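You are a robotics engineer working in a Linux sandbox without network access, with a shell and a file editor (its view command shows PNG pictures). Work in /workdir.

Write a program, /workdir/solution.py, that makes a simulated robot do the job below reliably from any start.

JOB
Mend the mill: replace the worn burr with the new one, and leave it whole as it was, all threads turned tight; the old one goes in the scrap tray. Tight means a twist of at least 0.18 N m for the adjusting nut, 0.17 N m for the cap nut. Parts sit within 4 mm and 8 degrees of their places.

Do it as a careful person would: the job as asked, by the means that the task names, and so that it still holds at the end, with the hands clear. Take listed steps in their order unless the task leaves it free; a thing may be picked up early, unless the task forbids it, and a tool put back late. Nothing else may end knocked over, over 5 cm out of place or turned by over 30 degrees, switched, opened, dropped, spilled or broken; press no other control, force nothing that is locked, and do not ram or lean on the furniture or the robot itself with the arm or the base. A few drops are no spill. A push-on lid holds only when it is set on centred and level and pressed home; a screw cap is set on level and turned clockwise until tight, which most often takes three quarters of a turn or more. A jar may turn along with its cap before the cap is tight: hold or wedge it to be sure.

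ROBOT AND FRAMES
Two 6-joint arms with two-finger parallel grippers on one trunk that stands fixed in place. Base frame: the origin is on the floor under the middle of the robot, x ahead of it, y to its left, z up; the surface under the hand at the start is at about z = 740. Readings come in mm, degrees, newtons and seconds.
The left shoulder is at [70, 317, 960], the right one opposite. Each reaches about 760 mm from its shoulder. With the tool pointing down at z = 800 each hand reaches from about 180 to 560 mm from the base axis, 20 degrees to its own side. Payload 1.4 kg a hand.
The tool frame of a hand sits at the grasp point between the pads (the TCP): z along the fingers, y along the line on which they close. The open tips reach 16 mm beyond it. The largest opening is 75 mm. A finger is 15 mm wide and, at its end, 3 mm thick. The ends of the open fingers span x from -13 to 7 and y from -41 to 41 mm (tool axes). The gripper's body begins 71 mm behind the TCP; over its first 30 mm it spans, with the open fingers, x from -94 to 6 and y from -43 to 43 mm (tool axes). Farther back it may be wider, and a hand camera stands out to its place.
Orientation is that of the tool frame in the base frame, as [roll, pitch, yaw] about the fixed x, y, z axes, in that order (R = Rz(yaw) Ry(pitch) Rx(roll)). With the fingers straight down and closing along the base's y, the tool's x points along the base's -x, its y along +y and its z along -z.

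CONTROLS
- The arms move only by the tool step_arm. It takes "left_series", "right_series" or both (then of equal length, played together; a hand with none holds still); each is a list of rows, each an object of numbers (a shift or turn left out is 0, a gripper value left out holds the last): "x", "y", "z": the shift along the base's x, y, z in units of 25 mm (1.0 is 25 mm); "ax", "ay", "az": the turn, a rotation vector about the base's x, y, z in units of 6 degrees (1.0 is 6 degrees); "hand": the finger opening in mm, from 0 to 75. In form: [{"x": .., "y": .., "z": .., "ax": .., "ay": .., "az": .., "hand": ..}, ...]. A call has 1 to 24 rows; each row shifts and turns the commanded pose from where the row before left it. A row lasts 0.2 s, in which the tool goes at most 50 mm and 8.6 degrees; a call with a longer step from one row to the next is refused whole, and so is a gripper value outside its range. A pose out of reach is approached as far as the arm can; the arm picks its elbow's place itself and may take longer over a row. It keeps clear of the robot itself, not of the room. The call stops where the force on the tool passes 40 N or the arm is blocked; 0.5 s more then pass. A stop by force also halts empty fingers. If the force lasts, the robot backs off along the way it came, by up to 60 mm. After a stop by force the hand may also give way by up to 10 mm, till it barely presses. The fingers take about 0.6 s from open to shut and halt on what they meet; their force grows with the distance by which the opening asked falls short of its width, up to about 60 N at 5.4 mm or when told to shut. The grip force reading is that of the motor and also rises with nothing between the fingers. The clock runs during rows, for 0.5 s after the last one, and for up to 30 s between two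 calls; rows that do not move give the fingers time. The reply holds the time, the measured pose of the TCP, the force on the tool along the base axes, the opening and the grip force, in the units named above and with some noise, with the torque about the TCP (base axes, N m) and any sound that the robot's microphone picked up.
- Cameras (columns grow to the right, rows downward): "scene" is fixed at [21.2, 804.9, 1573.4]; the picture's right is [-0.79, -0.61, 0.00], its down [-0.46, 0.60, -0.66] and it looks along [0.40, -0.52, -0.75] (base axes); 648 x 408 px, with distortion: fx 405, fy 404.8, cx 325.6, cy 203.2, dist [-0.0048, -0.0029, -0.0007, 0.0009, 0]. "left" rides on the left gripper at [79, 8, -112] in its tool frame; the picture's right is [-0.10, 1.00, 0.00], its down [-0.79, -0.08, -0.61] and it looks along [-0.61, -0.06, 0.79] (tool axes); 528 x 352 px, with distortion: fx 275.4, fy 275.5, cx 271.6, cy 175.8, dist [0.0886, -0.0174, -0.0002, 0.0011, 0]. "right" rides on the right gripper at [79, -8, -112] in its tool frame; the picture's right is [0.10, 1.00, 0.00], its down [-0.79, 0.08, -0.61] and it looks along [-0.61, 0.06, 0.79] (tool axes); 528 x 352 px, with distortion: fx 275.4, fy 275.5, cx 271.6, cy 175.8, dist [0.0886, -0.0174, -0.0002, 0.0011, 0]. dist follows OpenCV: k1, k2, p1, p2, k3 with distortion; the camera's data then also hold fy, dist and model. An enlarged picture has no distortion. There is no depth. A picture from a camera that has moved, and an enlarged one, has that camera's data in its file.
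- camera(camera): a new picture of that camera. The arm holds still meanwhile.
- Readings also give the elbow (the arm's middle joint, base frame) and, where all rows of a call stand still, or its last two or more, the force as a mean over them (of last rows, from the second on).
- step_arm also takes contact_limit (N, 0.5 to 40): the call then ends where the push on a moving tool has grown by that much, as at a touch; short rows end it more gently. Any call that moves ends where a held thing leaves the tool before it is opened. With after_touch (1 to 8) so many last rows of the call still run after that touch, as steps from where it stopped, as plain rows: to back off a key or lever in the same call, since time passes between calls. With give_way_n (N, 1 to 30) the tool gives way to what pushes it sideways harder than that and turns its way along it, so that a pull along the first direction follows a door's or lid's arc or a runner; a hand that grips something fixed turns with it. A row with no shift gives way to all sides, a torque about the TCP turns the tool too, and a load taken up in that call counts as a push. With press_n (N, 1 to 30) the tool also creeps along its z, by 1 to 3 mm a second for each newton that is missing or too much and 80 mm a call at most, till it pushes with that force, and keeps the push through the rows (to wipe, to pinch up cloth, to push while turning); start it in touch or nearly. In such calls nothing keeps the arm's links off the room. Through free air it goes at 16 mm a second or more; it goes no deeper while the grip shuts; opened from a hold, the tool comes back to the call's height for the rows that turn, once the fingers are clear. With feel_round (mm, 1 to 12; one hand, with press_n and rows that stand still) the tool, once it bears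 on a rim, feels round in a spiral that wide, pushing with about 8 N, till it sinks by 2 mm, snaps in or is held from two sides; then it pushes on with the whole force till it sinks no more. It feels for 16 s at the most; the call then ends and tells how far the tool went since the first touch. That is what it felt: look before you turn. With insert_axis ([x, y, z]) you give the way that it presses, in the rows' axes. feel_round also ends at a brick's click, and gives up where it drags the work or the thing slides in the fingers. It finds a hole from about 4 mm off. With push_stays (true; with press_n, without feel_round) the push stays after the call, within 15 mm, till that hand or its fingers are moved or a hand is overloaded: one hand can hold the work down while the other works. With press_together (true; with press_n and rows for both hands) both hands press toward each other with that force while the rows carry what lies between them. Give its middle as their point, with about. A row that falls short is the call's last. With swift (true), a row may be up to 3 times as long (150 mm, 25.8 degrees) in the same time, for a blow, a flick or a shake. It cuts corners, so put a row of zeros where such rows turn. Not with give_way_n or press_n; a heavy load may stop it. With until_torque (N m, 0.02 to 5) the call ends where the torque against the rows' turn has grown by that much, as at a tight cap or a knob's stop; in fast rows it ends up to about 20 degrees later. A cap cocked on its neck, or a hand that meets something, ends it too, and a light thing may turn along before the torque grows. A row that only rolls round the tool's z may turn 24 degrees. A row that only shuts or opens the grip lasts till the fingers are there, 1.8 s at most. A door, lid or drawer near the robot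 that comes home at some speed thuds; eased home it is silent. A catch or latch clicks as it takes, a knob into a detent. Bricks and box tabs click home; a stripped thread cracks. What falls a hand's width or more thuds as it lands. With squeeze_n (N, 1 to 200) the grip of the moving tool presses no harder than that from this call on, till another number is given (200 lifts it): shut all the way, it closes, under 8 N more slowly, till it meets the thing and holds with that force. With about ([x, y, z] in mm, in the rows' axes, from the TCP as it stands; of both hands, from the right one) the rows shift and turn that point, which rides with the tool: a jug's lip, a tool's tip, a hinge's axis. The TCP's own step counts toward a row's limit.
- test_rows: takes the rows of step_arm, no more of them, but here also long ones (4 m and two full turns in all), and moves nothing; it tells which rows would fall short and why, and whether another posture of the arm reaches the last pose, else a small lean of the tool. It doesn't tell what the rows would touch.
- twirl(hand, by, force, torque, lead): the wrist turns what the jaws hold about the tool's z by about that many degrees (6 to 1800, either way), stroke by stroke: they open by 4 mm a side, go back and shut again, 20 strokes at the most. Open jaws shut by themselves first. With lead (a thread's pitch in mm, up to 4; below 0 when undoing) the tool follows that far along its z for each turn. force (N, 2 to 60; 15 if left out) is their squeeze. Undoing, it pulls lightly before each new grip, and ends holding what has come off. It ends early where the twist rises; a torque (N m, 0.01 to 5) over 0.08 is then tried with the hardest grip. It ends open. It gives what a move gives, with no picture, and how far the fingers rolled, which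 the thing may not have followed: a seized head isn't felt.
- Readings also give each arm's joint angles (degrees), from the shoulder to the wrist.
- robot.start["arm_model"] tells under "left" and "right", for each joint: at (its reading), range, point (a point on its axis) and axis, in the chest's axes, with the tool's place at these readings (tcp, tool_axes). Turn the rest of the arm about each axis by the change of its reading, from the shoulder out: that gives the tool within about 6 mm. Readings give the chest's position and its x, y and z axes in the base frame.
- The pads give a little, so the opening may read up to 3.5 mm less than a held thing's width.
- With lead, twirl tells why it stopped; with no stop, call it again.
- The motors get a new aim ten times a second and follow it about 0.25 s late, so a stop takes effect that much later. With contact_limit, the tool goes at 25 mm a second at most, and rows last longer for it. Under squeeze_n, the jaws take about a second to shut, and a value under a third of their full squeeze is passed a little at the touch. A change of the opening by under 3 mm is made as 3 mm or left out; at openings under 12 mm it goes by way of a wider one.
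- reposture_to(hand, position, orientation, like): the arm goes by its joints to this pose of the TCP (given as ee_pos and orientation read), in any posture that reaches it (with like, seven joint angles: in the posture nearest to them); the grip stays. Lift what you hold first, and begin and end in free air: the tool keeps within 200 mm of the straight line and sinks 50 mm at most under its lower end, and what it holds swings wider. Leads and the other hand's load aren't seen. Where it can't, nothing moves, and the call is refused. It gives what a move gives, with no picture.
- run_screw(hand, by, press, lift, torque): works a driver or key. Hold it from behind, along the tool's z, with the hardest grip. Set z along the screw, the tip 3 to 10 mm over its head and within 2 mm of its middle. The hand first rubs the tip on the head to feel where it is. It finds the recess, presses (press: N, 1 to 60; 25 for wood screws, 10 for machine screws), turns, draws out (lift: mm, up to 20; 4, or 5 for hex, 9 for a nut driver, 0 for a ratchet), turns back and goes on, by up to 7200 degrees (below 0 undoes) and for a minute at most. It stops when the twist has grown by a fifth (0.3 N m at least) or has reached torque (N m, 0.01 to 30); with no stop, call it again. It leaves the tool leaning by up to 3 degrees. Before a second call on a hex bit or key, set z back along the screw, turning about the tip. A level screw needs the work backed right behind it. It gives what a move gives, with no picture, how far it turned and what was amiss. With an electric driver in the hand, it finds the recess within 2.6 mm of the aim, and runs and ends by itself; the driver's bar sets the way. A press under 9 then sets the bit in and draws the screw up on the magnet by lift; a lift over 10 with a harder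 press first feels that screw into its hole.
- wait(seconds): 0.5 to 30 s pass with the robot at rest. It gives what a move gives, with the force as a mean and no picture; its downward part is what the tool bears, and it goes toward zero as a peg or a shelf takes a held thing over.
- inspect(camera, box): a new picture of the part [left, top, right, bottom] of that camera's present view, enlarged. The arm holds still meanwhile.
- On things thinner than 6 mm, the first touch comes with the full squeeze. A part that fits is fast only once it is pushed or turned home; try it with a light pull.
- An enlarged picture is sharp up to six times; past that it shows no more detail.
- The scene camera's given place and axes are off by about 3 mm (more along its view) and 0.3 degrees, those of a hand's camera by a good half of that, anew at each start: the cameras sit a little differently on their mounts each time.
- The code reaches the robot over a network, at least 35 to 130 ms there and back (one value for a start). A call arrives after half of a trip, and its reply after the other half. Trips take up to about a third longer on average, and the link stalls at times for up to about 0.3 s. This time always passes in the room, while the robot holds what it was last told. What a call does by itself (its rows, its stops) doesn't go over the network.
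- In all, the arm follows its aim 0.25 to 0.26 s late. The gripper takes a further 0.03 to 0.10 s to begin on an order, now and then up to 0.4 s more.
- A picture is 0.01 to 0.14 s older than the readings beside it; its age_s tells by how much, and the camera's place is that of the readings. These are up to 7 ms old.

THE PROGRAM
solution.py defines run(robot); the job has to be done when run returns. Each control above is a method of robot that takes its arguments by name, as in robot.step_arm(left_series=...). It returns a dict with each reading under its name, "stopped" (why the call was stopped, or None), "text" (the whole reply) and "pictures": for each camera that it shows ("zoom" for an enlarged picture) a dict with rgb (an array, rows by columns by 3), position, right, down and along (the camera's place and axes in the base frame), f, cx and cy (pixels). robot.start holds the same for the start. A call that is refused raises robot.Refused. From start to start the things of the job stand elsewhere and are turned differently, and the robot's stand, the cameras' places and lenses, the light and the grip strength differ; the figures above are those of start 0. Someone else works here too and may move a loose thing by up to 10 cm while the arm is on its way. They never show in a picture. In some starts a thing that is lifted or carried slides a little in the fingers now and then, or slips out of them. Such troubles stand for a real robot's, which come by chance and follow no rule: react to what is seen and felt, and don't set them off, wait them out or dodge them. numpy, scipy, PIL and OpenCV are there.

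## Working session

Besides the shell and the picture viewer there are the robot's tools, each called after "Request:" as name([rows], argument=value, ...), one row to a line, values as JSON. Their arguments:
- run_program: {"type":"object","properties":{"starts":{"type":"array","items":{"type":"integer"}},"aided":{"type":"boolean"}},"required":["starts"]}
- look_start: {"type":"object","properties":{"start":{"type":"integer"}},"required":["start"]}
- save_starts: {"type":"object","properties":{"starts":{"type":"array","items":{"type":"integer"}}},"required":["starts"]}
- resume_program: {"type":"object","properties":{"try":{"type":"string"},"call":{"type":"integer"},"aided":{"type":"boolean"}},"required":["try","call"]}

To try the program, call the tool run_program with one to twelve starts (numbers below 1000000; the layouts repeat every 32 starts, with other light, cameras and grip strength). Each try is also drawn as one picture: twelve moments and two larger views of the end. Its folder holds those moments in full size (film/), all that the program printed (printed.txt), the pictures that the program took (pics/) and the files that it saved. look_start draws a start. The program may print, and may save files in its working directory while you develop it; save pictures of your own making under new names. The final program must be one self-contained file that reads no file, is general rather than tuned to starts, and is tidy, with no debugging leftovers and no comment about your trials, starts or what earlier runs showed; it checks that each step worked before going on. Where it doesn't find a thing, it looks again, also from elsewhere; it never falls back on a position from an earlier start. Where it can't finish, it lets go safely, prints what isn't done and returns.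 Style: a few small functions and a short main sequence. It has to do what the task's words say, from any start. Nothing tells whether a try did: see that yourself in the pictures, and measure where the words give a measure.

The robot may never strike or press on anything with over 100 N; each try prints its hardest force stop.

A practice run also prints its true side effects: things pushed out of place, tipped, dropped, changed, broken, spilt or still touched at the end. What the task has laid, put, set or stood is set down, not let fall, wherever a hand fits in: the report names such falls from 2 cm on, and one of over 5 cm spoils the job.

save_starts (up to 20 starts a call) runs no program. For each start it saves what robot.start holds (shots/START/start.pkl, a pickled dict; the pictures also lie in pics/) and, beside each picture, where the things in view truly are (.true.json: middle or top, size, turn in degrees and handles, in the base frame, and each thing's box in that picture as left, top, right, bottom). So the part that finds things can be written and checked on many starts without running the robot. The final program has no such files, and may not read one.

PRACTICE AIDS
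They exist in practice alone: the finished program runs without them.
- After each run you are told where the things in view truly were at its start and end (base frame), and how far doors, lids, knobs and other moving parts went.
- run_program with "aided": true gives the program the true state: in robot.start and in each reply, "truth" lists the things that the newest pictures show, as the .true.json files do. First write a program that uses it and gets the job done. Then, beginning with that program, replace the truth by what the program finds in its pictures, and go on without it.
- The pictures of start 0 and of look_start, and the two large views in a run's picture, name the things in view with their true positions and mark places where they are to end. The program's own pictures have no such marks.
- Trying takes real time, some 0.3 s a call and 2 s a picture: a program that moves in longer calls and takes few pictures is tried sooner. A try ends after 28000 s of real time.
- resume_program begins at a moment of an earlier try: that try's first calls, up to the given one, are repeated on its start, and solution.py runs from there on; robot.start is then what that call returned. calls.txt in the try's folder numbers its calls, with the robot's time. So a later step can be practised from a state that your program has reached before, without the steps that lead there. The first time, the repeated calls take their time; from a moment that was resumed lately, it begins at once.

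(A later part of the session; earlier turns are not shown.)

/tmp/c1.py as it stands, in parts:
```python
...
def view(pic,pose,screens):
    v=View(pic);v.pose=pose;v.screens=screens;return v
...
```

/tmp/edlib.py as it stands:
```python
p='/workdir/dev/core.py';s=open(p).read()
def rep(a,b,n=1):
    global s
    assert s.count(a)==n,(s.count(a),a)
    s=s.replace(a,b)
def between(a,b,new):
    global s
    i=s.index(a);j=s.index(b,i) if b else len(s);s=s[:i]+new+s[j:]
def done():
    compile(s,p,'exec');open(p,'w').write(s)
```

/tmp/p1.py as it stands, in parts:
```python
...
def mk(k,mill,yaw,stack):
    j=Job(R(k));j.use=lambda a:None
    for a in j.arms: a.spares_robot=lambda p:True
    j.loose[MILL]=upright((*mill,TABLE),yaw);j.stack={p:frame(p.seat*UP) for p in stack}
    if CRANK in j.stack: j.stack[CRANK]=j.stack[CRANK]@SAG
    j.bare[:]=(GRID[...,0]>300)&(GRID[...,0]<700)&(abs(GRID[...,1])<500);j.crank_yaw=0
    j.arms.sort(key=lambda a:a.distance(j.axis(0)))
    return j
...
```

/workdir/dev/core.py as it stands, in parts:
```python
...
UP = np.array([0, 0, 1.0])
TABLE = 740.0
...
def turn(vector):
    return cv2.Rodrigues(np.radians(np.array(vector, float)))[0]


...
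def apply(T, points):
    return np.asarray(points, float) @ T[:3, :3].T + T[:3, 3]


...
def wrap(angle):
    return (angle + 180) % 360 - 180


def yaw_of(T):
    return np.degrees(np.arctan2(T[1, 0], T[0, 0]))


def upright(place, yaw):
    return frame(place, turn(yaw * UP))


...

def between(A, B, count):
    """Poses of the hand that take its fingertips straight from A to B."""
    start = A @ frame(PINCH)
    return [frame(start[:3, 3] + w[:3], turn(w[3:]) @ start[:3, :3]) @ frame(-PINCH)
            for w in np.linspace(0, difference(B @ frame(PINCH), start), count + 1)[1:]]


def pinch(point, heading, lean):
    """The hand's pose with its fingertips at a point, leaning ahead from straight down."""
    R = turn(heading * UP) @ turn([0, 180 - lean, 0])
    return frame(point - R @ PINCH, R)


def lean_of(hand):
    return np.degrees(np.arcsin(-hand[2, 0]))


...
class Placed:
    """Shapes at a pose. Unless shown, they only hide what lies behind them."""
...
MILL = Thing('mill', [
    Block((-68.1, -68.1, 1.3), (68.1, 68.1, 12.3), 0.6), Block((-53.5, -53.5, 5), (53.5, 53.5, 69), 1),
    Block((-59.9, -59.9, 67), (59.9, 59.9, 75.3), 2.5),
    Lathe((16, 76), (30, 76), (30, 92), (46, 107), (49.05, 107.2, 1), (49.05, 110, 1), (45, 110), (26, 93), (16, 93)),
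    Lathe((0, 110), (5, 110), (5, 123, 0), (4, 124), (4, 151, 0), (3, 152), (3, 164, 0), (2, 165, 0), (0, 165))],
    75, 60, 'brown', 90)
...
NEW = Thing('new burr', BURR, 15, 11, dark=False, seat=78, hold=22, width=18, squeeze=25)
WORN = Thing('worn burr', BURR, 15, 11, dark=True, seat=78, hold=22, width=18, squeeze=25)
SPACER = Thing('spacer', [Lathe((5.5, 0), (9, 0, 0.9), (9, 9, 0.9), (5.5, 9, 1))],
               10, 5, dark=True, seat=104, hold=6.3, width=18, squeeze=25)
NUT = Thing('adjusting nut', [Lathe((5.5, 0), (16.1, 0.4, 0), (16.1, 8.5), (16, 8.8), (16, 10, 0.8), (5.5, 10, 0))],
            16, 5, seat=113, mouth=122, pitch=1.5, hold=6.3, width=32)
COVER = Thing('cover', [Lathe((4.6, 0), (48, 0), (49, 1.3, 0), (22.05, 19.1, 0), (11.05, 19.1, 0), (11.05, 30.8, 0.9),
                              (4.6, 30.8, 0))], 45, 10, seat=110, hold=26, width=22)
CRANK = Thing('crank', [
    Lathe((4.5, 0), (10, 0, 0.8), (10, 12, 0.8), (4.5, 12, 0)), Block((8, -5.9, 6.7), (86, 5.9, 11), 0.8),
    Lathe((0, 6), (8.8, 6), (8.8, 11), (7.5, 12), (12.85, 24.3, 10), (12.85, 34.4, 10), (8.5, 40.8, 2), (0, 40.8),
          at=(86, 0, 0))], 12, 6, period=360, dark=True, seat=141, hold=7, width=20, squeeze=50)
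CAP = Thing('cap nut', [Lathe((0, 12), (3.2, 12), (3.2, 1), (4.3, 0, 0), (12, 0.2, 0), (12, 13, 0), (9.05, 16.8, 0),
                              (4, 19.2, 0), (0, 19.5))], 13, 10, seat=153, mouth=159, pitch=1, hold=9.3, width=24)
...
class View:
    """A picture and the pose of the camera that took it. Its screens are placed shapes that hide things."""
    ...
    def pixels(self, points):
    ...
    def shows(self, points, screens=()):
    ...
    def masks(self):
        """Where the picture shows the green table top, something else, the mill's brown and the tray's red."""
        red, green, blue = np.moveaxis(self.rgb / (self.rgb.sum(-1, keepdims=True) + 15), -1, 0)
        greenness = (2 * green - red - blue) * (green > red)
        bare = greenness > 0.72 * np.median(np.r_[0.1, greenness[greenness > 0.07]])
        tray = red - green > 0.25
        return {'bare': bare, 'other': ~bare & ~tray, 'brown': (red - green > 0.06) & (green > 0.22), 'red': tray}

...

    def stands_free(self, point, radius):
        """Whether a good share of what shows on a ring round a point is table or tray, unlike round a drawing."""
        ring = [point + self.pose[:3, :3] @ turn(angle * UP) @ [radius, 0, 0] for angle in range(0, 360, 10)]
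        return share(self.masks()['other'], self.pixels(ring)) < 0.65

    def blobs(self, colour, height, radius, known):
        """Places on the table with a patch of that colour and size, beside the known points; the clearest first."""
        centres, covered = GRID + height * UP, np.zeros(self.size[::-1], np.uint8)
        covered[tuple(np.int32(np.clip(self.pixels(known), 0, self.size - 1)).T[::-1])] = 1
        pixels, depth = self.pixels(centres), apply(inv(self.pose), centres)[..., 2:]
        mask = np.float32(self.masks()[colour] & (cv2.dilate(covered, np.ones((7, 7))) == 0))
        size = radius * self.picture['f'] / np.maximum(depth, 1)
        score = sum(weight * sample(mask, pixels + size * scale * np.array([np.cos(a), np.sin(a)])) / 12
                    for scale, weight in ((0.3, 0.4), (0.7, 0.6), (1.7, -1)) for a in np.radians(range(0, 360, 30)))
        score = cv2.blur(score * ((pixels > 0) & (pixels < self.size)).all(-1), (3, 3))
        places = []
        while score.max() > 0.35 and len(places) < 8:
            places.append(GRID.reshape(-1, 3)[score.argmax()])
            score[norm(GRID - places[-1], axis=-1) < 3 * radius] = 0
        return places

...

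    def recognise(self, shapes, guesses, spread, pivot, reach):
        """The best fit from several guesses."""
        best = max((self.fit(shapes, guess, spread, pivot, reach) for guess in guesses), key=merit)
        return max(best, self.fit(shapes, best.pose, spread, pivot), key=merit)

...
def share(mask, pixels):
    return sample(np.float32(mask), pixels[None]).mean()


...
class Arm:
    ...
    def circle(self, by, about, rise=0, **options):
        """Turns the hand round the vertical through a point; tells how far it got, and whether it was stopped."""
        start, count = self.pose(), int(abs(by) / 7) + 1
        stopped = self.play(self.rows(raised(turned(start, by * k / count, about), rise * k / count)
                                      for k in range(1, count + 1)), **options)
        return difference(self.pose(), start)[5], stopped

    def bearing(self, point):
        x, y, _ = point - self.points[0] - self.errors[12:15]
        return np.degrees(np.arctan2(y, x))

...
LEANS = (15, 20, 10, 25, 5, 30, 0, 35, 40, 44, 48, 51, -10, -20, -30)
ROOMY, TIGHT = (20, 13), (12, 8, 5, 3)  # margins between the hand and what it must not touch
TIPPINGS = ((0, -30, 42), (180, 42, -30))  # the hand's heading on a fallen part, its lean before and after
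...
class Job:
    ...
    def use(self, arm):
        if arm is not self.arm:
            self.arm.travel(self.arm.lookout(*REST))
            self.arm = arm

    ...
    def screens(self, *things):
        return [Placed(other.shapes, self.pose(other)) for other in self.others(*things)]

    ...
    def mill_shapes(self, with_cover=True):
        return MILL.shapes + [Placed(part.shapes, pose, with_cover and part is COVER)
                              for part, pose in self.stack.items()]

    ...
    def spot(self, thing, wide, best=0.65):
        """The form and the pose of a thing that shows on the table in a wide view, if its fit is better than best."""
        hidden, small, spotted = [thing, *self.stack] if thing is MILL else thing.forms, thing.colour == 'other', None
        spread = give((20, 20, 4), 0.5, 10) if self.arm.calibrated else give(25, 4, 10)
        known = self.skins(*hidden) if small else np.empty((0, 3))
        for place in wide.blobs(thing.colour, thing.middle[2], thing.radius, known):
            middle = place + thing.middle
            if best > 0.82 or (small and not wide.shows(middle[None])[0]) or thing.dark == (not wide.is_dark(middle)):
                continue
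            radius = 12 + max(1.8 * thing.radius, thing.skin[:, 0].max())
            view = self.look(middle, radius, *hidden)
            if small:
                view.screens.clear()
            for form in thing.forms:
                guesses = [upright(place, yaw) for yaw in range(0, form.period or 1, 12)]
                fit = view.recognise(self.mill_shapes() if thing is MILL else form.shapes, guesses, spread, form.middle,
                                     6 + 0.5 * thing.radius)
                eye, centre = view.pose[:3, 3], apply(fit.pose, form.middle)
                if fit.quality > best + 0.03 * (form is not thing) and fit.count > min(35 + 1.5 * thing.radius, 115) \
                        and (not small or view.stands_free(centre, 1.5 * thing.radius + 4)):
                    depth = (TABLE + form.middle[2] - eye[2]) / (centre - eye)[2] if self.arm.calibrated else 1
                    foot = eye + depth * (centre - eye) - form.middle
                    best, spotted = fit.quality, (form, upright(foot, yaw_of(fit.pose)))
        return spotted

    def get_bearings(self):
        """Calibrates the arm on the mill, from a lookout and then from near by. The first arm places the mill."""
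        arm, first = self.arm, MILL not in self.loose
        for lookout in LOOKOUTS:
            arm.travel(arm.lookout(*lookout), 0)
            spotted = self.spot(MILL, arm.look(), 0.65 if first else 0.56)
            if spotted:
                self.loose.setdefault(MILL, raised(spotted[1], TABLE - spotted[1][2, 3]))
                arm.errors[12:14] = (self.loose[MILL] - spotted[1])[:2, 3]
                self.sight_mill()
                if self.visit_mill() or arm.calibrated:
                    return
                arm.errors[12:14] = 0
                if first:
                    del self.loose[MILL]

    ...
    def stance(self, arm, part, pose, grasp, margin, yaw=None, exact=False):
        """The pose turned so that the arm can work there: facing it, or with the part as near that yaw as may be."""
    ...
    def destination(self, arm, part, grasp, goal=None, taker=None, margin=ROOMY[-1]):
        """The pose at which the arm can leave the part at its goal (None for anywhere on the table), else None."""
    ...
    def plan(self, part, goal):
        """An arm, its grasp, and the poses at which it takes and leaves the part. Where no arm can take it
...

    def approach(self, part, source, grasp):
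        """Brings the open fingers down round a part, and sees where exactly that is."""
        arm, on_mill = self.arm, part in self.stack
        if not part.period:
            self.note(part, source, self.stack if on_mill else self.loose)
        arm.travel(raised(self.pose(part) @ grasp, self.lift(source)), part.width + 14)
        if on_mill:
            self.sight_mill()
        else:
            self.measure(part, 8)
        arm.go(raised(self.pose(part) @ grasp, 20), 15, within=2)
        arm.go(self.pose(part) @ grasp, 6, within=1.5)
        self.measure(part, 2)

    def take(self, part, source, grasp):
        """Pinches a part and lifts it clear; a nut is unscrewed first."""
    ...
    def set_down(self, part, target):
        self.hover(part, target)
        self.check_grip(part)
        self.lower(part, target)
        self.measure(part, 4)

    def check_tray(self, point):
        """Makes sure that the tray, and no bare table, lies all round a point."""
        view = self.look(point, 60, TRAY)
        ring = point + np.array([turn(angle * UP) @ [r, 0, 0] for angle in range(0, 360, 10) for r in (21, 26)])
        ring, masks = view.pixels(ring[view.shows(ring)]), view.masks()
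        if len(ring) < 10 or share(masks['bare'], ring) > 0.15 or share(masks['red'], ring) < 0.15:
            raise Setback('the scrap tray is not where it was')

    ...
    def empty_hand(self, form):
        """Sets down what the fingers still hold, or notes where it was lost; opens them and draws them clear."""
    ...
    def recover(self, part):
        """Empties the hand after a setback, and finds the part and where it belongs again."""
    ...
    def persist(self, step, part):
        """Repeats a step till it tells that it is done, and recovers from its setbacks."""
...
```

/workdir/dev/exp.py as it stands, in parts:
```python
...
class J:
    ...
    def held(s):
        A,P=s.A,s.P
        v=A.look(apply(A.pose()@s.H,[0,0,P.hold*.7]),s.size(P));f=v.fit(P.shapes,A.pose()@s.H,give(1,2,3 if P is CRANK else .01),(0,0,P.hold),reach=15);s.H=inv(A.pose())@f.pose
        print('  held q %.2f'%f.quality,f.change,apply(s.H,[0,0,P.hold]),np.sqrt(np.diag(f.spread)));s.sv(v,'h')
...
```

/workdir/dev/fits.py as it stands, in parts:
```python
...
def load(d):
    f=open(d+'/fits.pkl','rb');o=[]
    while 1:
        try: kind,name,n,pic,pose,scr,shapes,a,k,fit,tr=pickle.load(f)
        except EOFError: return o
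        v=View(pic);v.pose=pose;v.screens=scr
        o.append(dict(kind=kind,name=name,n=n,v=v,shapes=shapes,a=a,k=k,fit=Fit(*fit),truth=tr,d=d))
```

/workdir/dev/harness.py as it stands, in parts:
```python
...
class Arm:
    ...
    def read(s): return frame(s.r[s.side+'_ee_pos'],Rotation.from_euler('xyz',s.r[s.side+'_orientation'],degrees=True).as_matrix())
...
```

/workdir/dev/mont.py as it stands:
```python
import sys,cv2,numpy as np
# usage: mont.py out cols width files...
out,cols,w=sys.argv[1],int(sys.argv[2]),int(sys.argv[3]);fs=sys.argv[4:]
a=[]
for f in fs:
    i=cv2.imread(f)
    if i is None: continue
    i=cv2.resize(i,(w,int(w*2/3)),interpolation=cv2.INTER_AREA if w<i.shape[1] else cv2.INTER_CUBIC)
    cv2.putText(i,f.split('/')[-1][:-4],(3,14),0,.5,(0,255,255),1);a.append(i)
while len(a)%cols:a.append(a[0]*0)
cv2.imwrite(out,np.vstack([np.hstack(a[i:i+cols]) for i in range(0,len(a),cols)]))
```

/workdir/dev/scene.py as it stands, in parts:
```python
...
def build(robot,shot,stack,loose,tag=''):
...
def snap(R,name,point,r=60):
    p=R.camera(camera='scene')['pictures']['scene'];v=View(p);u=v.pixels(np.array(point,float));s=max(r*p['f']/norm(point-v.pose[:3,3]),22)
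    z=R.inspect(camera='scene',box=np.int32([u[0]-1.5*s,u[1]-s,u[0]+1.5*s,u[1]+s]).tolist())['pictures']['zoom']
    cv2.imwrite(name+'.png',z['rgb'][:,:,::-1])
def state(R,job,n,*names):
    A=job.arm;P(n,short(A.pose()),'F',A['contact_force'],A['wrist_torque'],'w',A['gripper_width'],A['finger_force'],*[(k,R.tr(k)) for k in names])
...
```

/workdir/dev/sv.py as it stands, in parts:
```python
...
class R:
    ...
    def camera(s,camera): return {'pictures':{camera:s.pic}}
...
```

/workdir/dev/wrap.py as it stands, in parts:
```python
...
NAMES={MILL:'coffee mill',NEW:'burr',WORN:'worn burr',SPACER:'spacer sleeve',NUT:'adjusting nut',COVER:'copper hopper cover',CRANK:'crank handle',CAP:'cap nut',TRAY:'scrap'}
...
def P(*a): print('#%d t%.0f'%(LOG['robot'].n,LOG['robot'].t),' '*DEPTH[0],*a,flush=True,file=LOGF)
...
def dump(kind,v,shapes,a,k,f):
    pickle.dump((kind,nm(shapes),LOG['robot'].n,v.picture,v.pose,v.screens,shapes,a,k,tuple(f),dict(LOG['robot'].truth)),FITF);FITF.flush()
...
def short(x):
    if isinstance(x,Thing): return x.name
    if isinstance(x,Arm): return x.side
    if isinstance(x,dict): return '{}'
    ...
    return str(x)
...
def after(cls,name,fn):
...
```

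View /tmp/m.png

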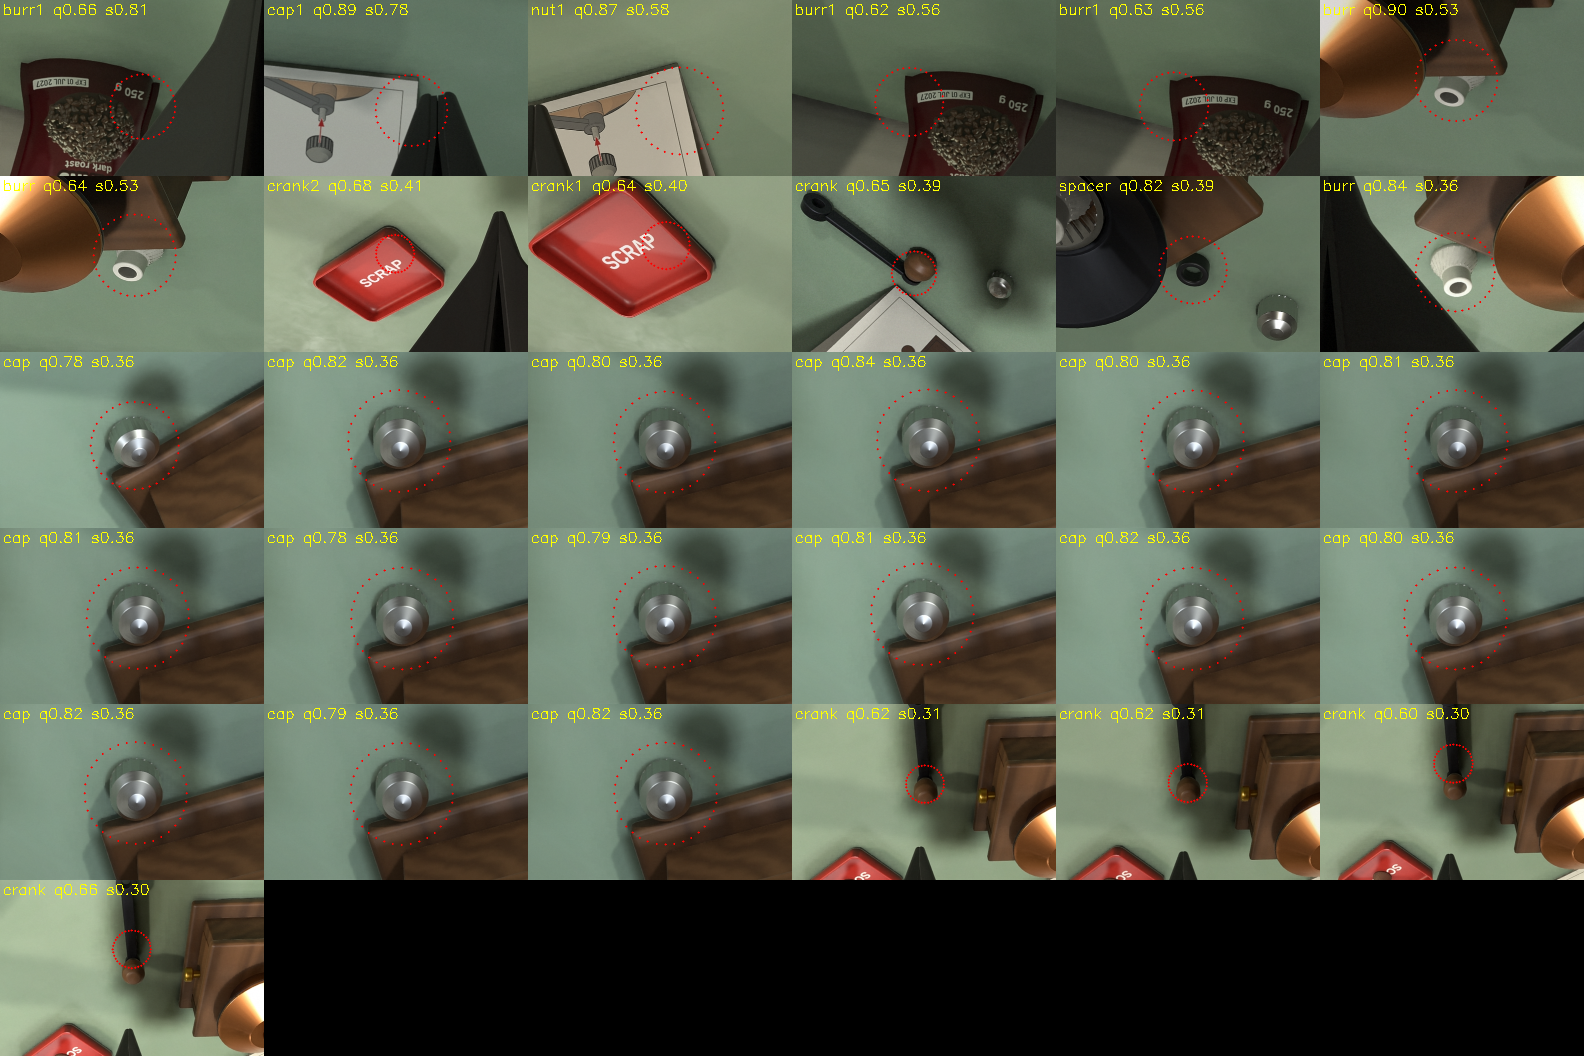

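```bash
cd /workdir; python3 - <<'E'
exec(open('/tmp/edlib.py').read())
between("    def stands_free","    def blobs(self",'''    def clutter(self, point, radius, screens):
        """The share of a ring on the table that shows neither table nor tray, as far as the screens leave it in view."""
        ring = circle(point, radius)
        ring = self.pixels(ring[self.shows(ring, screens)])
        return share(self.masks()['other'], ring) if len(ring) > 8 else 1

''')
rep('''def between(A, B, count):''','''def circle(point, radius):
    return point + np.array([turn(angle * UP) @ [radius, 0, 0] for angle in range(0, 360, 10)])


def between(A, B, count):''')
rep('''        ring = point + np.array([turn(angle * UP) @ [r, 0, 0] for angle in range(0, 360, 10) for r in (21, 26)])
''','''        ring = np.vstack([circle(point, 21), circle(point, 26)])
''')
between('''            if small:
                view.screens.clear()''',"    def get_bearings",'''            screens, view.screens = view.screens, [] if small else view.screens
            for form in thing.forms:
                guesses = [upright(place, yaw) for yaw in range(0, form.period or 1, 12)]
                fit = view.recognise(self.mill_shapes() if thing is MILL else form.shapes, guesses, spread, form.middle,
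                                     6 + 0.5 * thing.radius)
                if fit.quality > best + 0.03 * (form is not thing) and fit.count > min(35 + 1.5 * thing.radius, 115):
                    eye = view.pose[:3, 3]
                    sight = apply(fit.pose, form.middle) - eye
                    depth = (TABLE + form.middle[2] - eye[2]) / sight[2] if self.arm.calibrated else 1
                    pose = upright(eye + depth * sight - form.middle, yaw_of(fit.pose))
                    itself = Placed(form.shapes, pose)
                    if not small or view.clutter(pose[:3, 3], thing.radius + 10, [*screens, itself]) < 0.33:
                        best, spotted = fit.quality, (form, pose)
        return spotted

''')
done()
E
cat > /tmp/rg.py <<'E'
import sys,glob;sys.path.insert(0,'/workdir/dev')
import core;from core import *;import pickle
R={'burr':15,'spacer':10,'nut':16,'cover':45,'crank':12,'cap':13};res=[];ims=[]
for p in sorted(glob.glob('/workdir/runs/0[34]*/fits.pkl')):
  f=open(p,'rb');mill=None;oth=[]
  while True:
    try: kind,name,n,pic,pose,screens,shapes,a,k,fit,tr=pickle.load(f)
    except Exception: break
    base=name.rstrip('0123456789')
    if kind=='refine': mill=Placed(shapes,a[0]);oth=list(screens);on=n
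    if mill and kind=='recognise' and base in R and len(a)==4 and abs(a[3]-(6+.5*R[base]))<1e-6 and a[1][0,0]>300 and fit[1]>0.6 and fit[2]>35+1.5*R[base]:
        v=View(pic);v.pose=pose;eye=pose[:3,3];sight=apply(fit[0],a[2])-eye;T=upright(eye+(TABLE+a[2][2]-eye[2])/sight[2]*sight-a[2],yaw_of(fit[0]))
        sc=[mill,*oth,Placed(shapes,T)];s=v.clutter(T[:3,3],R[base]+10,sc);res.append(s)
        ring=circle(T[:3,3],R[base]+10);ring=ring[v.shows(ring,sc)]
        if s>0.14 and (p,n) not in [i[0] for i in ims]:
            im=pic['rgb'][:,:,::-1].copy()
            for u in v.pixels(ring): cv2.circle(im,tuple(np.int32(u)),2,(0,0,255),-1)
            im=cv2.resize(im,(264,176));cv2.putText(im,f'{name} q{fit[1]:.2f} s{s:.2f}',(2,14),0,.5,(0,255,255));ims.append(((p,n),im,s))
print(len(res),np.histogram(res,np.arange(0,1.11,.1))[0],len(ims))
ims=[i[1] for i in sorted(ims,key=lambda i:-i[2])][:30]
while len(ims)%6: ims.append(ims[0]*0)
cv2.imwrite('/tmp/m.png',np.vstack([np.hstack(ims[i:i+6]) for i in range(0,len(ims),6)]))
E
time python3 /tmp/rg.py
```

```text
375 [335  16  10   7   1   2   2   0   0   0   2] 33
real	0m8.913s
user	0m7.125s
sys	0m1.829s
```

View /tmp/m.png

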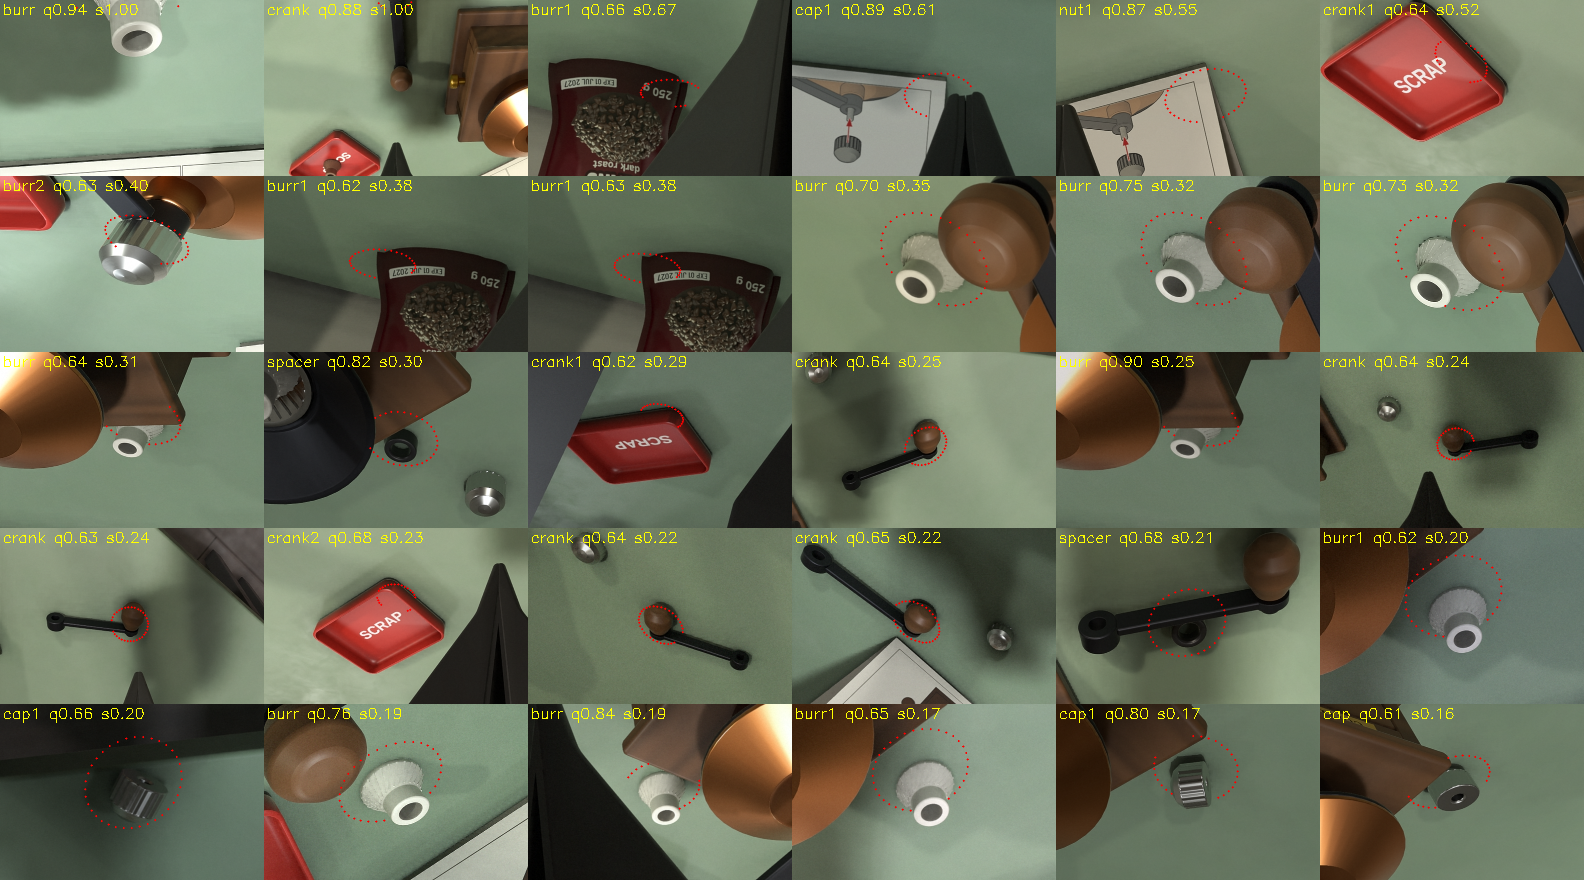

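```bash
cd /workdir; sed -i 's/\[\*screens, itself\]) < 0.33:/[*screens, itself]) < 0.36:/' dev/core.py; nproc; cat > /tmp/p4.py <<'E'
import sys,json;sys.path.insert(0,'/tmp')
from p1 import *
from multiprocessing import Pool
def millof(k):
    for n in('scene','left','right'):
        d=json.load(open(f'/workdir/shots/{k}/pics/000_{n}.true.json'));d=d['things'] if isinstance(d,dict) else d
        for t in d:
            if t['name']=='coffee mill': return t['centre'][:2],t['yaw']
STACK={NUT:(NEW,SPACER),CAP:(NEW,SPACER,NUT,COVER,CRANK),SPACER:(NEW,),NEW:()}
def one(a):
    k,pi,gap,side,along=a;part=list(STACK)[pi];m,y=millof(k);j=mk(k,m,y,STACK[part])
    r={NUT:16,CAP:12,SPACER:9,NEW:15}[part];p=apply(j.loose[MILL]@upright((0,0,0),90*side),(68+r+gap,along,0))
    j.loose[part]=upright(p,0);t=time.process_time();used=[]
    old=j.stance
    def st(arm,pt,pose,grasp,margin,*a,**k):
        r=old(arm,pt,pose,grasp,margin,*a,**k)
        if r is not None and norm(pose[:3,3]-p)<1: used.append(margin)
        return r
    j.stance=st
    try: arm,g,src,tg,reached=j.plan(part,MILL)
    except Setback: return a,0,None,time.process_time()-t,p
    return a,used[-1],(arm.side[0],round(lean_of(g)),round(wrap(yaw_of(src@g)+180-arm.bearing(p))),bool(reached)),time.process_time()-t,p
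if __name__=='__main__':
    rng=np.random.default_rng(1);N=int(sys.argv[1])
    A=[(int(rng.integers(32)),int(rng.integers(4)),(2,10,25)[i%3],int(rng.integers(4)),int(rng.uniform(-75,75))) for i in range(N)]
    res=Pool(int(sys.argv[2])).map(one,A,1);pickle.dump(res,open('/tmp/p4.pkl','wb'))
    from collections import Counter
    for gap in(2,10,25): print(gap,sorted(Counter(r[1] for r in res if r[0][2]==gap).items()))
    print('cpu',np.percentile([r[3] for r in res],[50,90,100]))
    for r in res:
        if r[1]<5: print(r[0],list(STACK)[r[0][1]].name,r[1],r[2],'%.0fs'%r[3],r[4][:2],'mill',millof(r[0][0]))
E
export OMP_NUM_THREADS=1 OPENBLAS_NUM_THREADS=1; time python3 /tmp/p4.py 60 $(nproc)
```

```text
2
2 [(0, 5), (3, 6), (5, 3), (8, 2), (13, 4)]
10 [(0, 1), (5, 2), (8, 3), (12, 1), (13, 11), (20, 2)]
25 [(0, 2), (8, 2), (13, 8), (20, 8)]
cpu [ 1.1  4.  11.2]
(15, 2, 2, 3, -53) spacer 3 ('l', 44, 30, False) 3s [270.9 178.4] mill ([349.0, 124.0], -91.0)
(2, 2, 10, 1, -33) spacer 0 None 4s [584.6 313.5] mill ([497.0, 345.0], -89.0)
(13, 2, 2, 1, 18) spacer 0 None 3s [569.3 149.6] mill ([490.0, 133.0], -91.0)
(1, 3, 2, 1, -65) new burr 0 None 8s [598.1 290.2] mill ([492.0, 304.0], -60.0)
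(18, 2, 2, 2, 37) spacer 3 ('l', 0, 80, True) 3s [343.7 302.9] mill ([359.0, 217.0], -105.0)
(25, 2, 2, 3, -46) spacer 3 ('r', 44, -30, False) 4s [385.7 214.5] mill ([477.0, 211.0], -62.0)
(19, 1, 2, 3, 21) cap nut 3 ('l', 44, 60, False) 4s [401.5  85. ] mill ([464.0, 142.0], -62.0)
(2, 2, 25, 1, 40) spacer 0 None 11s [598.3 386.8] mill ([497.0, 345.0], -89.0)
(1, 2, 2, 2, -15) spacer 0 None 4s [465.5 379.9] mill ([492.0, 304.0], -60.0)
(3, 3, 2, 1, 33) new burr 3 ('l', 10, 10, True) 4s [545.5 137.8] mill ([463.0, 99.0], -86.0)
(4, 1, 25, 1, -36) cap nut 0 None 11s [605.7 174.8] mill ([496.0, 192.0], -80.0)
(7, 2, 2, 1, 33) spacer 3 ('l', -10, 30, False) 3s [445.5 124.4] mill ([369.0, 86.0], -86.0)
(3, 1, 2, 1, -27) cap nut 0 None 4s [546.7  77.8] mill ([463.0, 99.0], -86.0)
(15, 1, 2, 0, 0) cap nut 0 None 4s [347.6  42. ] mill ([349.0, 124.0], -91.0)
real	2m10.648s
user	2m10.213s
sys	0m0.185s
```

```bash
cd /workdir; sed -i 's/ROOMY, TIGHT = (20, 13), (12, 8, 5, 3) /ROOMY, TIGHT = (20, 13), (12, 8, 5, 3, 1.5) /' dev/core.py; grep -n "ROOMY, TIGHT =" dev/core.py; cat > solution.py <<'E'
import sys;sys.path.insert(0,'/workdir/dev')
from scene import *
@guarded
def run(robot):
    R,job=build(robot,215,[NEW,SPACER],[WORN,NUT,COVER,CRANK,CAP])
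    job.use(job.arms[0]);job.recover(NUT)
    def put_on(part,target):
        P('SKIP put_on');job.set_down(part,job.destination(job.arm,part,inv(job.held[part])))
    job.put_on=put_on
    def shot(j,part,source,grasp):
        snap(R,f'a{R.n}',j.pose(part)[:3,3]+40*UP,90);state(R,job,'approached',NAMES[part],'coffee mill')
    after(Job,'approach',shot)
    job.persist(job.fit,NUT)
E
```

```text
673:ROOMY, TIGHT = (20, 13), (12, 8, 5, 3, 1.5)  # margins between the hand and what it must not touch
```

Request:
resume_program(try="runs/043_start215", call=903, aided=true)

```text
start 215: the program ran to its end; ended at 1245 s after 14 calls; force stops 0; side effects: none; picture: runs/047_start215/film.png
truly, at the start (base frame, mm): coffee mill middle [469.0, 211.0, 822.0], turned -173.0 degrees; grounds drawer middle [467.0, 227.0, 772.0], turned -173.0 degrees; burr middle [561.0, 58.0, 753.0], turned 17.0 degrees; copper hopper cover middle [469.0, 211.0, 865.0], turned -173.0 degrees; crank handle middle [425.0, 206.0, 901.0], turned -173.0 degrees; cap nut middle [469.0, 211.0, 903.0], turned -173.0 degrees; scrap tray middle [540.0, -110.0, 751.0], turned -90.0 degrees; leaflet middle [788.0, 105.0, 873.0], turned -79.0 degrees
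truly, at the end (base frame, mm): coffee mill middle [471.0, 212.0, 822.0], turned -174.0 degrees; grounds drawer middle [469.0, 228.0, 772.0], turned -174.0 degrees; grinding ring middle [471.0, 212.0, 824.0], turned -174.0 degrees; burr middle [472.0, 212.0, 831.0], turned 30.0 degrees; spacer sleeve middle [472.0, 212.0, 848.0], turned -154.0 degrees; copper hopper cover middle [362.0, 28.0, 755.0], turned 155.0 degrees; crank handle middle [332.0, 494.0, 760.0], turned -143.0 degrees; adjusting nut middle [448.0, 305.0, 745.0], turned 31.0 degrees; cap nut middle [403.0, 410.0, 750.0], turned -61.0 degrees; worn burr middle [540.0, -116.0, 757.0], turned 115.0 degrees; scrap top [540.0, -110.0, 744.0], turned -90.0 degrees; leaflet middle [788.0, 105.0, 873.0], turned -79.0 degrees; scrap tray middle [540.0, -110.0, 751.0], turned -90.0 degrees
FAILED AttributeError("Can't get local object 'run.<locals>.put_on'")
```

```bash
cd /workdir; sed -i 's/def put_on(part,target):/def put_on(job,part,target):/; s/job.put_on=put_on/Job.put_on=put_on/' solution.py
```

```text
(no output)
```

Request:
resume_program(try="runs/043_start215", call=903, aided=true)

```text
start 215: the program ran to its end; ended at 1324 s after 82 calls; force stops 0; side effects: none; picture: runs/048_start215/film.png
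truly, at the start (base frame, mm): coffee mill middle [469.0, 211.0, 822.0], turned -173.0 degrees; grounds drawer middle [467.0, 227.0, 772.0], turned -173.0 degrees; burr middle [561.0, 58.0, 753.0], turned 17.0 degrees; copper hopper cover middle [469.0, 211.0, 865.0], turned -173.0 degrees; crank handle middle [425.0, 206.0, 901.0], turned -173.0 degrees; cap nut middle [469.0, 211.0, 903.0], turned -173.0 degrees; scrap tray middle [540.0, -110.0, 751.0], turned -90.0 degrees; leaflet middle [788.0, 105.0, 873.0], turned -79.0 degrees
truly, at the end (base frame, mm): coffee mill middle [471.0, 212.0, 822.0], turned -174.0 degrees; grounds drawer middle [469.0, 228.0, 772.0], turned -174.0 degrees; grinding ring middle [471.0, 212.0, 824.0], turned -174.0 degrees; burr middle [472.0, 212.0, 831.0], turned 30.0 degrees; spacer sleeve middle [472.0, 212.0, 848.0], turned -154.0 degrees; copper hopper cover middle [362.0, 28.0, 755.0], turned 155.0 degrees; crank handle middle [332.0, 494.0, 760.0], turned -143.0 degrees; adjusting nut middle [361.0, 605.0, 745.0], turned 151.0 degrees; cap nut middle [403.0, 410.0, 750.0], turned -61.0 degrees; worn burr middle [540.0, -116.0, 757.0], turned 115.0 degrees; scrap top [540.0, -110.0, 744.0], turned -90.0 degrees
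```

```bash
cd /workdir; R=$(ls -d runs/*_start215 | tail -1); echo $R; grep -v millC $R/log.txt | cut -c1-200 | sed 's/  */ /g'; python3 dev/mont.py /tmp/m.png 3 530 $R/a*.png
```

```text
runs/048_start215
#0 t0 see gripF q1.00 [-2. -1.2 1.8 0. 0. -0. ] n 115
#0 t0 see gripF q1.00 [-1.9 -1.1 1.3 -0. 0. 0. ] n 118
#1 t0 BUILT [('mill', '[471. 212. 740.]y-174t0'), ('scrap tray', '[ 540. -110. 740.]y-90t0'), ('worn burr', '[ 540. -116. 740.]y115t0'), ('adjusting nut', '[448. 305. 740.]y31t0'), ('cover', '[362.
#1 t0 CHECKPOINT 1 recover adjusting nut
#1 t0 recover adjusting nut
#1 t0 empty_hand adjusting nut
#4 t1235 search adjusting nut
#10 t1239 see nut q0.97 [-0.2 -0. -0.3 0.2 -0.3 -0. ] n 175
#10 t1239 see nut1 q0.36 [-0.6 -0.1 -1.3 0. -0.1 0.2] n 169
#10 t1239 => True
#14 t1245 CHECKPOINT 14 fit adjusting nut
#14 t1245 carry adjusting nut mill
#14 t1245 plan adjusting nut mill
#14 t1245 => (left, [-9.3 0. 14. ]y180t48, [447.6 308. 740. ]y-80t0, [360. 612. 740.]y45t0, None)
#14 t1245 take adjusting nut [447.6 308. 740. ]y-80t0 [-9.3 0. 14. ]y180t48
#18 t1252 see nut q0.93 [-1.4 -7.6 -2.5 -0.2 0.5 -0. ] n 166
#23 t1257 see nut q0.89 [ 1.5 0.7 -0.2 0. 0.2 -0. ] n 205
#25 t1257 approached [437.9 316.5 752.9]y100t48 F [0.6 1.8 4.4] [ 0.13 -0.08 -0.01] w 45.7 0.0 ('adjusting nut', ([448.0, 305.0, 745.0], 31.0, 0, [740.0, 750.0])) ('coffee mill', ([471.0, 212.0, 82
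#32 t1264 close_on adjusting nut 30
#33 t1265 => None F [-3.7 2.6 6.8] [-0.07 0.17 0.02] w 30.6
#33 t1265 draw_up adjusting nut
#35 t1267 see nut q0.90 [ 0.3 0. -0.1 -0. -0.1 0. ] n 176
#35 t1267 see nut q0.90 [-0.1 1.9 -1. 0.1 -0.4 0. ] n 174
#35 t1267 => True
#35 t1267 set_down adjusting nut [360. 612. 740.]y45t0
#39 t1277 see nut q1.00 [ 1.2 0.9 -0.8 -0.1 -0.4 0. ] n 172
#39 t1277 see nut q0.99 [ 1. 0.9 -0.5 -0.1 -12.3 0. ] n 169
#40 t1278 slide adjusting nut [360. 612. 740.]y45t0 -5 -30 13
#46 t1285 => (3.40, 15.29) F [-1.8 -2.6 4.3] [0.02 0. 0.01] w 30.2
#47 t1286 let_go adjusting nut {}
#50 t1289 see nut q1.00 [ 0.3 -0. -0.2 0.1 -0.3 -0. ] n 203
#50 t1289 => False
#50 t1289 carry adjusting nut mill
#50 t1289 plan adjusting nut mill
#50 t1289 => (left, [-3.6 0. 17.8]y180t15, [363.8 617.6 743.8]y45t2, [471. 212. 853.]y-13t0, mill)
#50 t1289 take adjusting nut [363.8 617.6 743.8]y45t2 [-3.6 0. 17.8]y180t15
#54 t1295 see nut q0.99 [-2.2 -0.3 -2.7 0.2 0.1 0. ] n 166
#57 t1298 see nut q1.00 [-0.7 -0.6 0.6 0.3 0.1 -0. ] n 234
#59 t1298 approached [360.1 612.9 759.7]y-135t17 F [1.7 2.2 1.5] [-0.04 0.08 -0.03] w 46.4 0.1 ('adjusting nut', ([362.0, 607.0, 745.0], 151.0, 0, [740.0, 750.0])) ('coffee mill', ([471.0, 212.0, 
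#63 t1302 close_on adjusting nut 30
#64 t1304 => None F [4. 3.5 0.9] [-0.02 0.14 0.1 ] w 30.2
#64 t1304 draw_up adjusting nut
#66 t1306 see nut q0.90 [ 0.1 1.5 -0.3 0.1 0.2 -0. ] n 184
#66 t1306 see nut q0.90 [ 0.1 1.5 -0.3 0.1 0.2 -0. ] n 184
#66 t1306 => True
#66 t1306 SKIP put_on
#66 t1306 set_down adjusting nut [360. 612. 740.]y45t0
#70 t1311 see nut q0.89 [-0. -0. 0.3 0. -0.2 -0. ] n 184
#70 t1311 see nut q0.89 [-0.1 -0. 0.3 0. -0.2 -0. ] n 184
#71 t1313 slide adjusting nut [360. 612. 740.]y45t0 -5 -30 13
#78 t1320 => (0.21, 15.55) F [-3.4 -2.8 8.8] [ 0.03 -0.02 -0.04] w 30.2
#79 t1321 let_go adjusting nut {}
#82 t1324 see nut q0.97 [ 0.1 -0. -0.1 0.3 -0.4 -0. ] n 204
#82 t1324 => True
#82 t1324 END real 74s
```

```bash
cd /workdir; cat > solution.py <<'E'
import sys;sys.path.insert(0,'/workdir/dev')
from scene import *
def cram(job,R,part,side,along,gap):
    r={NUT:16,CAP:12,SPACER:9,NEW:15}[part];p=apply(job.loose[MILL]@upright((0,0,0),90*side),(68+r+gap,along,0))
    for margin,lean,arm in product((*ROOMY,*TIGHT),LEANS,job.arms):
        g=pinch(part.hold,0,lean);tg=job.stance(arm,part,upright(p,0),g,margin)
        src=None if tg is None else job.stance(arm,part,job.pose(part),g,8)
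        if src is not None: break
    else: return P('TEST no way',part.name,side,along,gap)
    P('TEST cram',part.name,side,along,gap,'margin',margin,'lean',lean,arm.side,short(tg))
    job.use(arm)
    try: job.take(part,src,g);job.set_down(part,tg)
    except Setback as e: P('TEST placing failed',e)
    R.camera(camera='scene');P('TEST placed',R.tr(NAMES[part]),R.tr('coffee mill'))
    try:
        job.recover(part);job.persist(job.remove,part)
    except Trouble as e: P('TEST FAILED',e);job.empty_hand(job.form(part))
    R.camera(camera='scene');P('TEST out',R.tr(NAMES[part]),R.tr('coffee mill'))
@guarded
def run(robot):
    R,job=build(robot,215,[NEW,SPACER],[WORN,NUT,COVER,CRANK,CAP])
    job.use(job.arms[0]);job.recover(NUT);job.persist(job.remove,NUT)
    for part,side,along,gap in((CAP,0,10,4),(NUT,1,-20,3),(CAP,3,30,4),(NUT,2,40,6),(CAP,1,0,5),(NUT,0,-50,3),(CAP,2,-50,8)):
        cram(job,R,part,side,along,gap)
E
```

```text
(no output)
```

Request:
resume_program(try="runs/043_start215", call=903, aided=true)

```text
start 215: the program ran to its end; ended at 3754 s after 1432 calls; force stops 1, the hardest at 40 N; side effects: none; picture: runs/049_start215/film.png
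truly, at the start (base frame, mm): coffee mill middle [469.0, 211.0, 822.0], turned -173.0 degrees; grounds drawer middle [467.0, 227.0, 772.0], turned -173.0 degrees; burr middle [561.0, 58.0, 753.0], turned 17.0 degrees; copper hopper cover middle [469.0, 211.0, 865.0], turned -173.0 degrees; crank handle middle [425.0, 206.0, 901.0], turned -173.0 degrees; cap nut middle [469.0, 211.0, 903.0], turned -173.0 degrees; scrap tray middle [540.0, -110.0, 751.0], turned -90.0 degrees; leaflet middle [788.0, 105.0, 873.0], turned -79.0 degrees
truly, at the end (base frame, mm): coffee mill middle [471.0, 212.0, 822.0], turned -174.0 degrees; burr middle [472.0, 212.0, 831.0], turned 30.0 degrees; spacer sleeve middle [472.0, 212.0, 848.0], turned -154.0 degrees; copper hopper cover middle [362.0, 28.0, 755.0], turned 155.0 degrees; crank handle middle [332.0, 494.0, 760.0], turned -143.0 degrees; adjusting nut middle [470.0, 122.0, 745.0], turned 54.0 degrees; worn burr middle [540.0, -116.0, 757.0], turned 115.0 degrees; scrap top [540.0, -110.0, 744.0], turned -90.0 degrees; scrap tray middle [540.0, -110.0, 751.0], turned -90.0 degrees; leaflet middle [788.0, 105.0, 873.0], turned -79.0 degrees
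Another go: the adjusting nut is not where it should be.
Another go: the adjusting nut is not where it should be.
Another go: the adjusting nut is not where it should be.
Another go: the adjusting nut is not where it should be.
Another go: the adjusting nut is not where it should be.
Another go: the adjusting nut is not where it should be.
Another go: the adjusting nut is not where it should be.
Another go: the adjusting nut is not where it should be.
Another go: the adjusting nut is not where it should be.
Another go: no arm can stand the fallen cap nut up.
Another go: the adjusting nut is not where it should be.
Another go: the adjusting nut is not where it should be.
Another go: the adjusting nut is not where it should be.
Another go: the adjusting nut is not where it should be.
Another go: the adjusting nut is not where it should be.
Another go: the adjusting nut is not where it should be.
Another go: the adjusting nut is not where it should be.
Another go: stopped in row 8 (right hand): the force on the tool passed its limit at 40 N (the readings are from after the stop); the commanded pose is now the measured one.
Another go: the adjusting nut is not where it should be.
```

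```bash
cd /workdir; R=$(ls -d runs/*_start215 | tail -1); echo $R; grep -E "TEST|STOP|END|=> \((left|right)|Trace|Error" $R/log.txt | cut -c1-200 | sed 's/  */ /g'
```

```text
runs/049_start215
#14 t1244 => (left, [-9.3 0. 14. ]y180t48, [447.8 307.8 740. ]y-80t0, [360. 612. 740.]y45t0, None)
#52 t1290 TEST cram cap nut 0 10 4 margin 5 lean 44 left [388.5 193.3 740. ]y11t0
#78 t1324 TEST placed ([392.0, 197.0, 750.0], -65.0, 0, [740.0, 759.0]) ([471.0, 212.0, 822.0], -174.0, 0, [740.0, 905.0])
#93 t1352 => (left, [-8.7 0. 17.6]y180t44, [390.5 198.2 740. ]y12t0, [408. 404. 740.]y15t0, None)
#122 t1388 TEST out ([415.0, 403.0, 750.0], -61.0, 0, [740.0, 759.0]) ([471.0, 212.0, 822.0], -174.0, 0, [740.0, 905.0])
#122 t1388 TEST cram adjusting nut 1 -20 3 margin 8 lean -10 left [460.2 123.4 740. ]y-85t0
#159 t1433 TEST placed ([470.0, 122.0, 745.0], 54.0, 0, [740.0, 750.0]) ([471.0, 212.0, 822.0], -174.0, 0, [740.0, 905.0])
#178 t1457 => (right, [-8.7 0. 14.6]y180t44, [468.9 121.8 740. ]y84t0, [296. -60. 740.]y43t0, None)
#214 t1505 => (right, [-9.6 0. 13.5]y180t51, [468.2 123.1 740. ]y84t0, [296. -60. 740.]y43t0, None)
#245 t1545 => (left, [ 1.6 0. 18.2]y180t10, [467.6 123.3 740. ]y-84t0, [456. 484. 740.]y49t0, None)
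#276 t1584 => (right, [-8.7 0. 14.6]y180t44, [469.3 122.2 740. ]y84t0, [296. -60. 740.]y43t0, None)
#307 t1625 => (left, [ 1.6 0. 18.2]y180t10, [467.9 123.2 740. ]y-84t0, [456. 484. 740.]y49t0, None)
#332 t1659 => (right, [-8.7 0. 14.6]y180t44, [469.6 122.4 740. ]y84t0, [296. -60. 740.]y43t0, None)
#359 t1696 => (left, [ 1.6 0. 18.2]y180t10, [467.8 123.2 740. ]y-84t0, [456. 484. 740.]y49t0, None)
#388 t1733 => (right, [-8.7 0. 14.6]y180t44, [469.6 122.4 740. ]y84t0, [296. -60. 740.]y43t0, None)
#421 t1778 => (right, [-9.6 0. 13.5]y180t51, [467.5 122.7 740. ]y85t0, [296. -60. 740.]y43t0, None)
#425 t1786 TEST FAILED the adjusting nut resists all goes
#429 t1791 TEST out ([470.0, 122.0, 745.0], 54.0, 0, [740.0, 750.0]) ([471.0, 212.0, 822.0], -174.0, 0, [740.0, 905.0])
#429 t1791 TEST cram cap nut 3 30 4 margin 5 lean 44 left [432.4 292.4 740. ]y-82t0
#457 t1832 TEST placing failed the cap nut is not where it should be
#458 t1832 TEST placed ([440.0, 291.0, 755.0], -163.0, 50, [736.0, 774.0]) ([471.0, 212.0, 822.0], -174.0, 0, [740.0, 905.0])
#1064 t3279 TEST FAILED the cap nut is nowhere to be seen
#1068 t3283 TEST out ([440.0, 291.0, 755.0], -163.0, 50, [736.0, 774.0]) ([471.0, 212.0, 822.0], -174.0, 0, [740.0, 905.0])
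#1068 t3283 TEST no way adjusting nut 2 40 6
#1068 t3283 TEST no way cap nut 1 0 5
#1074 t3305 TEST cram adjusting nut 0 -50 3 margin 1.5 lean 51 right [379.3 252.6 740. ]y29t0
#1078 t3313 TEST placing failed the adjusting nut is not where it should be
#1079 t3313 TEST placed ([470.0, 122.0, 745.0], 54.0, 0, [740.0, 750.0]) ([471.0, 212.0, 822.0], -174.0, 0, [740.0, 905.0])
#1107 t3350 => (right, [-8.1 0. 15.2]y180t40, [466.5 122.2 740. ]y86t0, [280. -60. 740.]y47t0, None)
#1143 t3401 => (right, [-8.7 0. 14.6]y180t44, [466.5 122.8 740. ]y86t0, [280. -60. 740.]y47t0, None)
#1176 t3450 => (right, [-8.7 0. 14.6]y180t44, [466.7 122.9 740. ]y86t0, [280. -60. 740.]y47t0, None)
#1209 t3498 => (right, [-8.7 0. 14.6]y180t44, [466.6 122.8 740. ]y86t0, [280. -60. 740.]y47t0, None)
#1246 t3550 => (right, [-8.7 0. 14.6]y180t44, [466.6 122.8 740. ]y86t0, [280. -60. 740.]y47t0, None)
#1279 t3597 => (right, [-9.3 0. 14. ]y180t48, [466.8 123.2 740. ]y86t0, [280. -60. 740.]y47t0, None)
#1312 t3644 => (right, [-8.7 0. 14.6]y180t44, [466.8 123. 740. ]y86t0, [280. -60. 740.]y47t0, None)
#1348 t3694 => (right, [-8.7 0. 14.6]y180t44, [466.5 122.8 740. ]y86t0, [280. -60. 740.]y47t0, None)
 STOP stopped in row 8 (right hand): the force on the tool passed its limit at 40 N (the readings are from after the
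#1380 t3741 => (right, [-8.7 0. 14.6]y180t44, [466.9 122.7 740. ]y86t0, [280. -60. 740.]y47t0, None)
#1384 t3749 TEST FAILED the adjusting nut resists all goes
#1388 t3754 TEST out ([470.0, 122.0, 745.0], 54.0, 0, [740.0, 750.0]) ([471.0, 212.0, 822.0], -174.0, 0, [740.0, 905.0])
#1388 t3754 TEST no way cap nut 2 -50 8
#1388 t3754 END real 2531s
```

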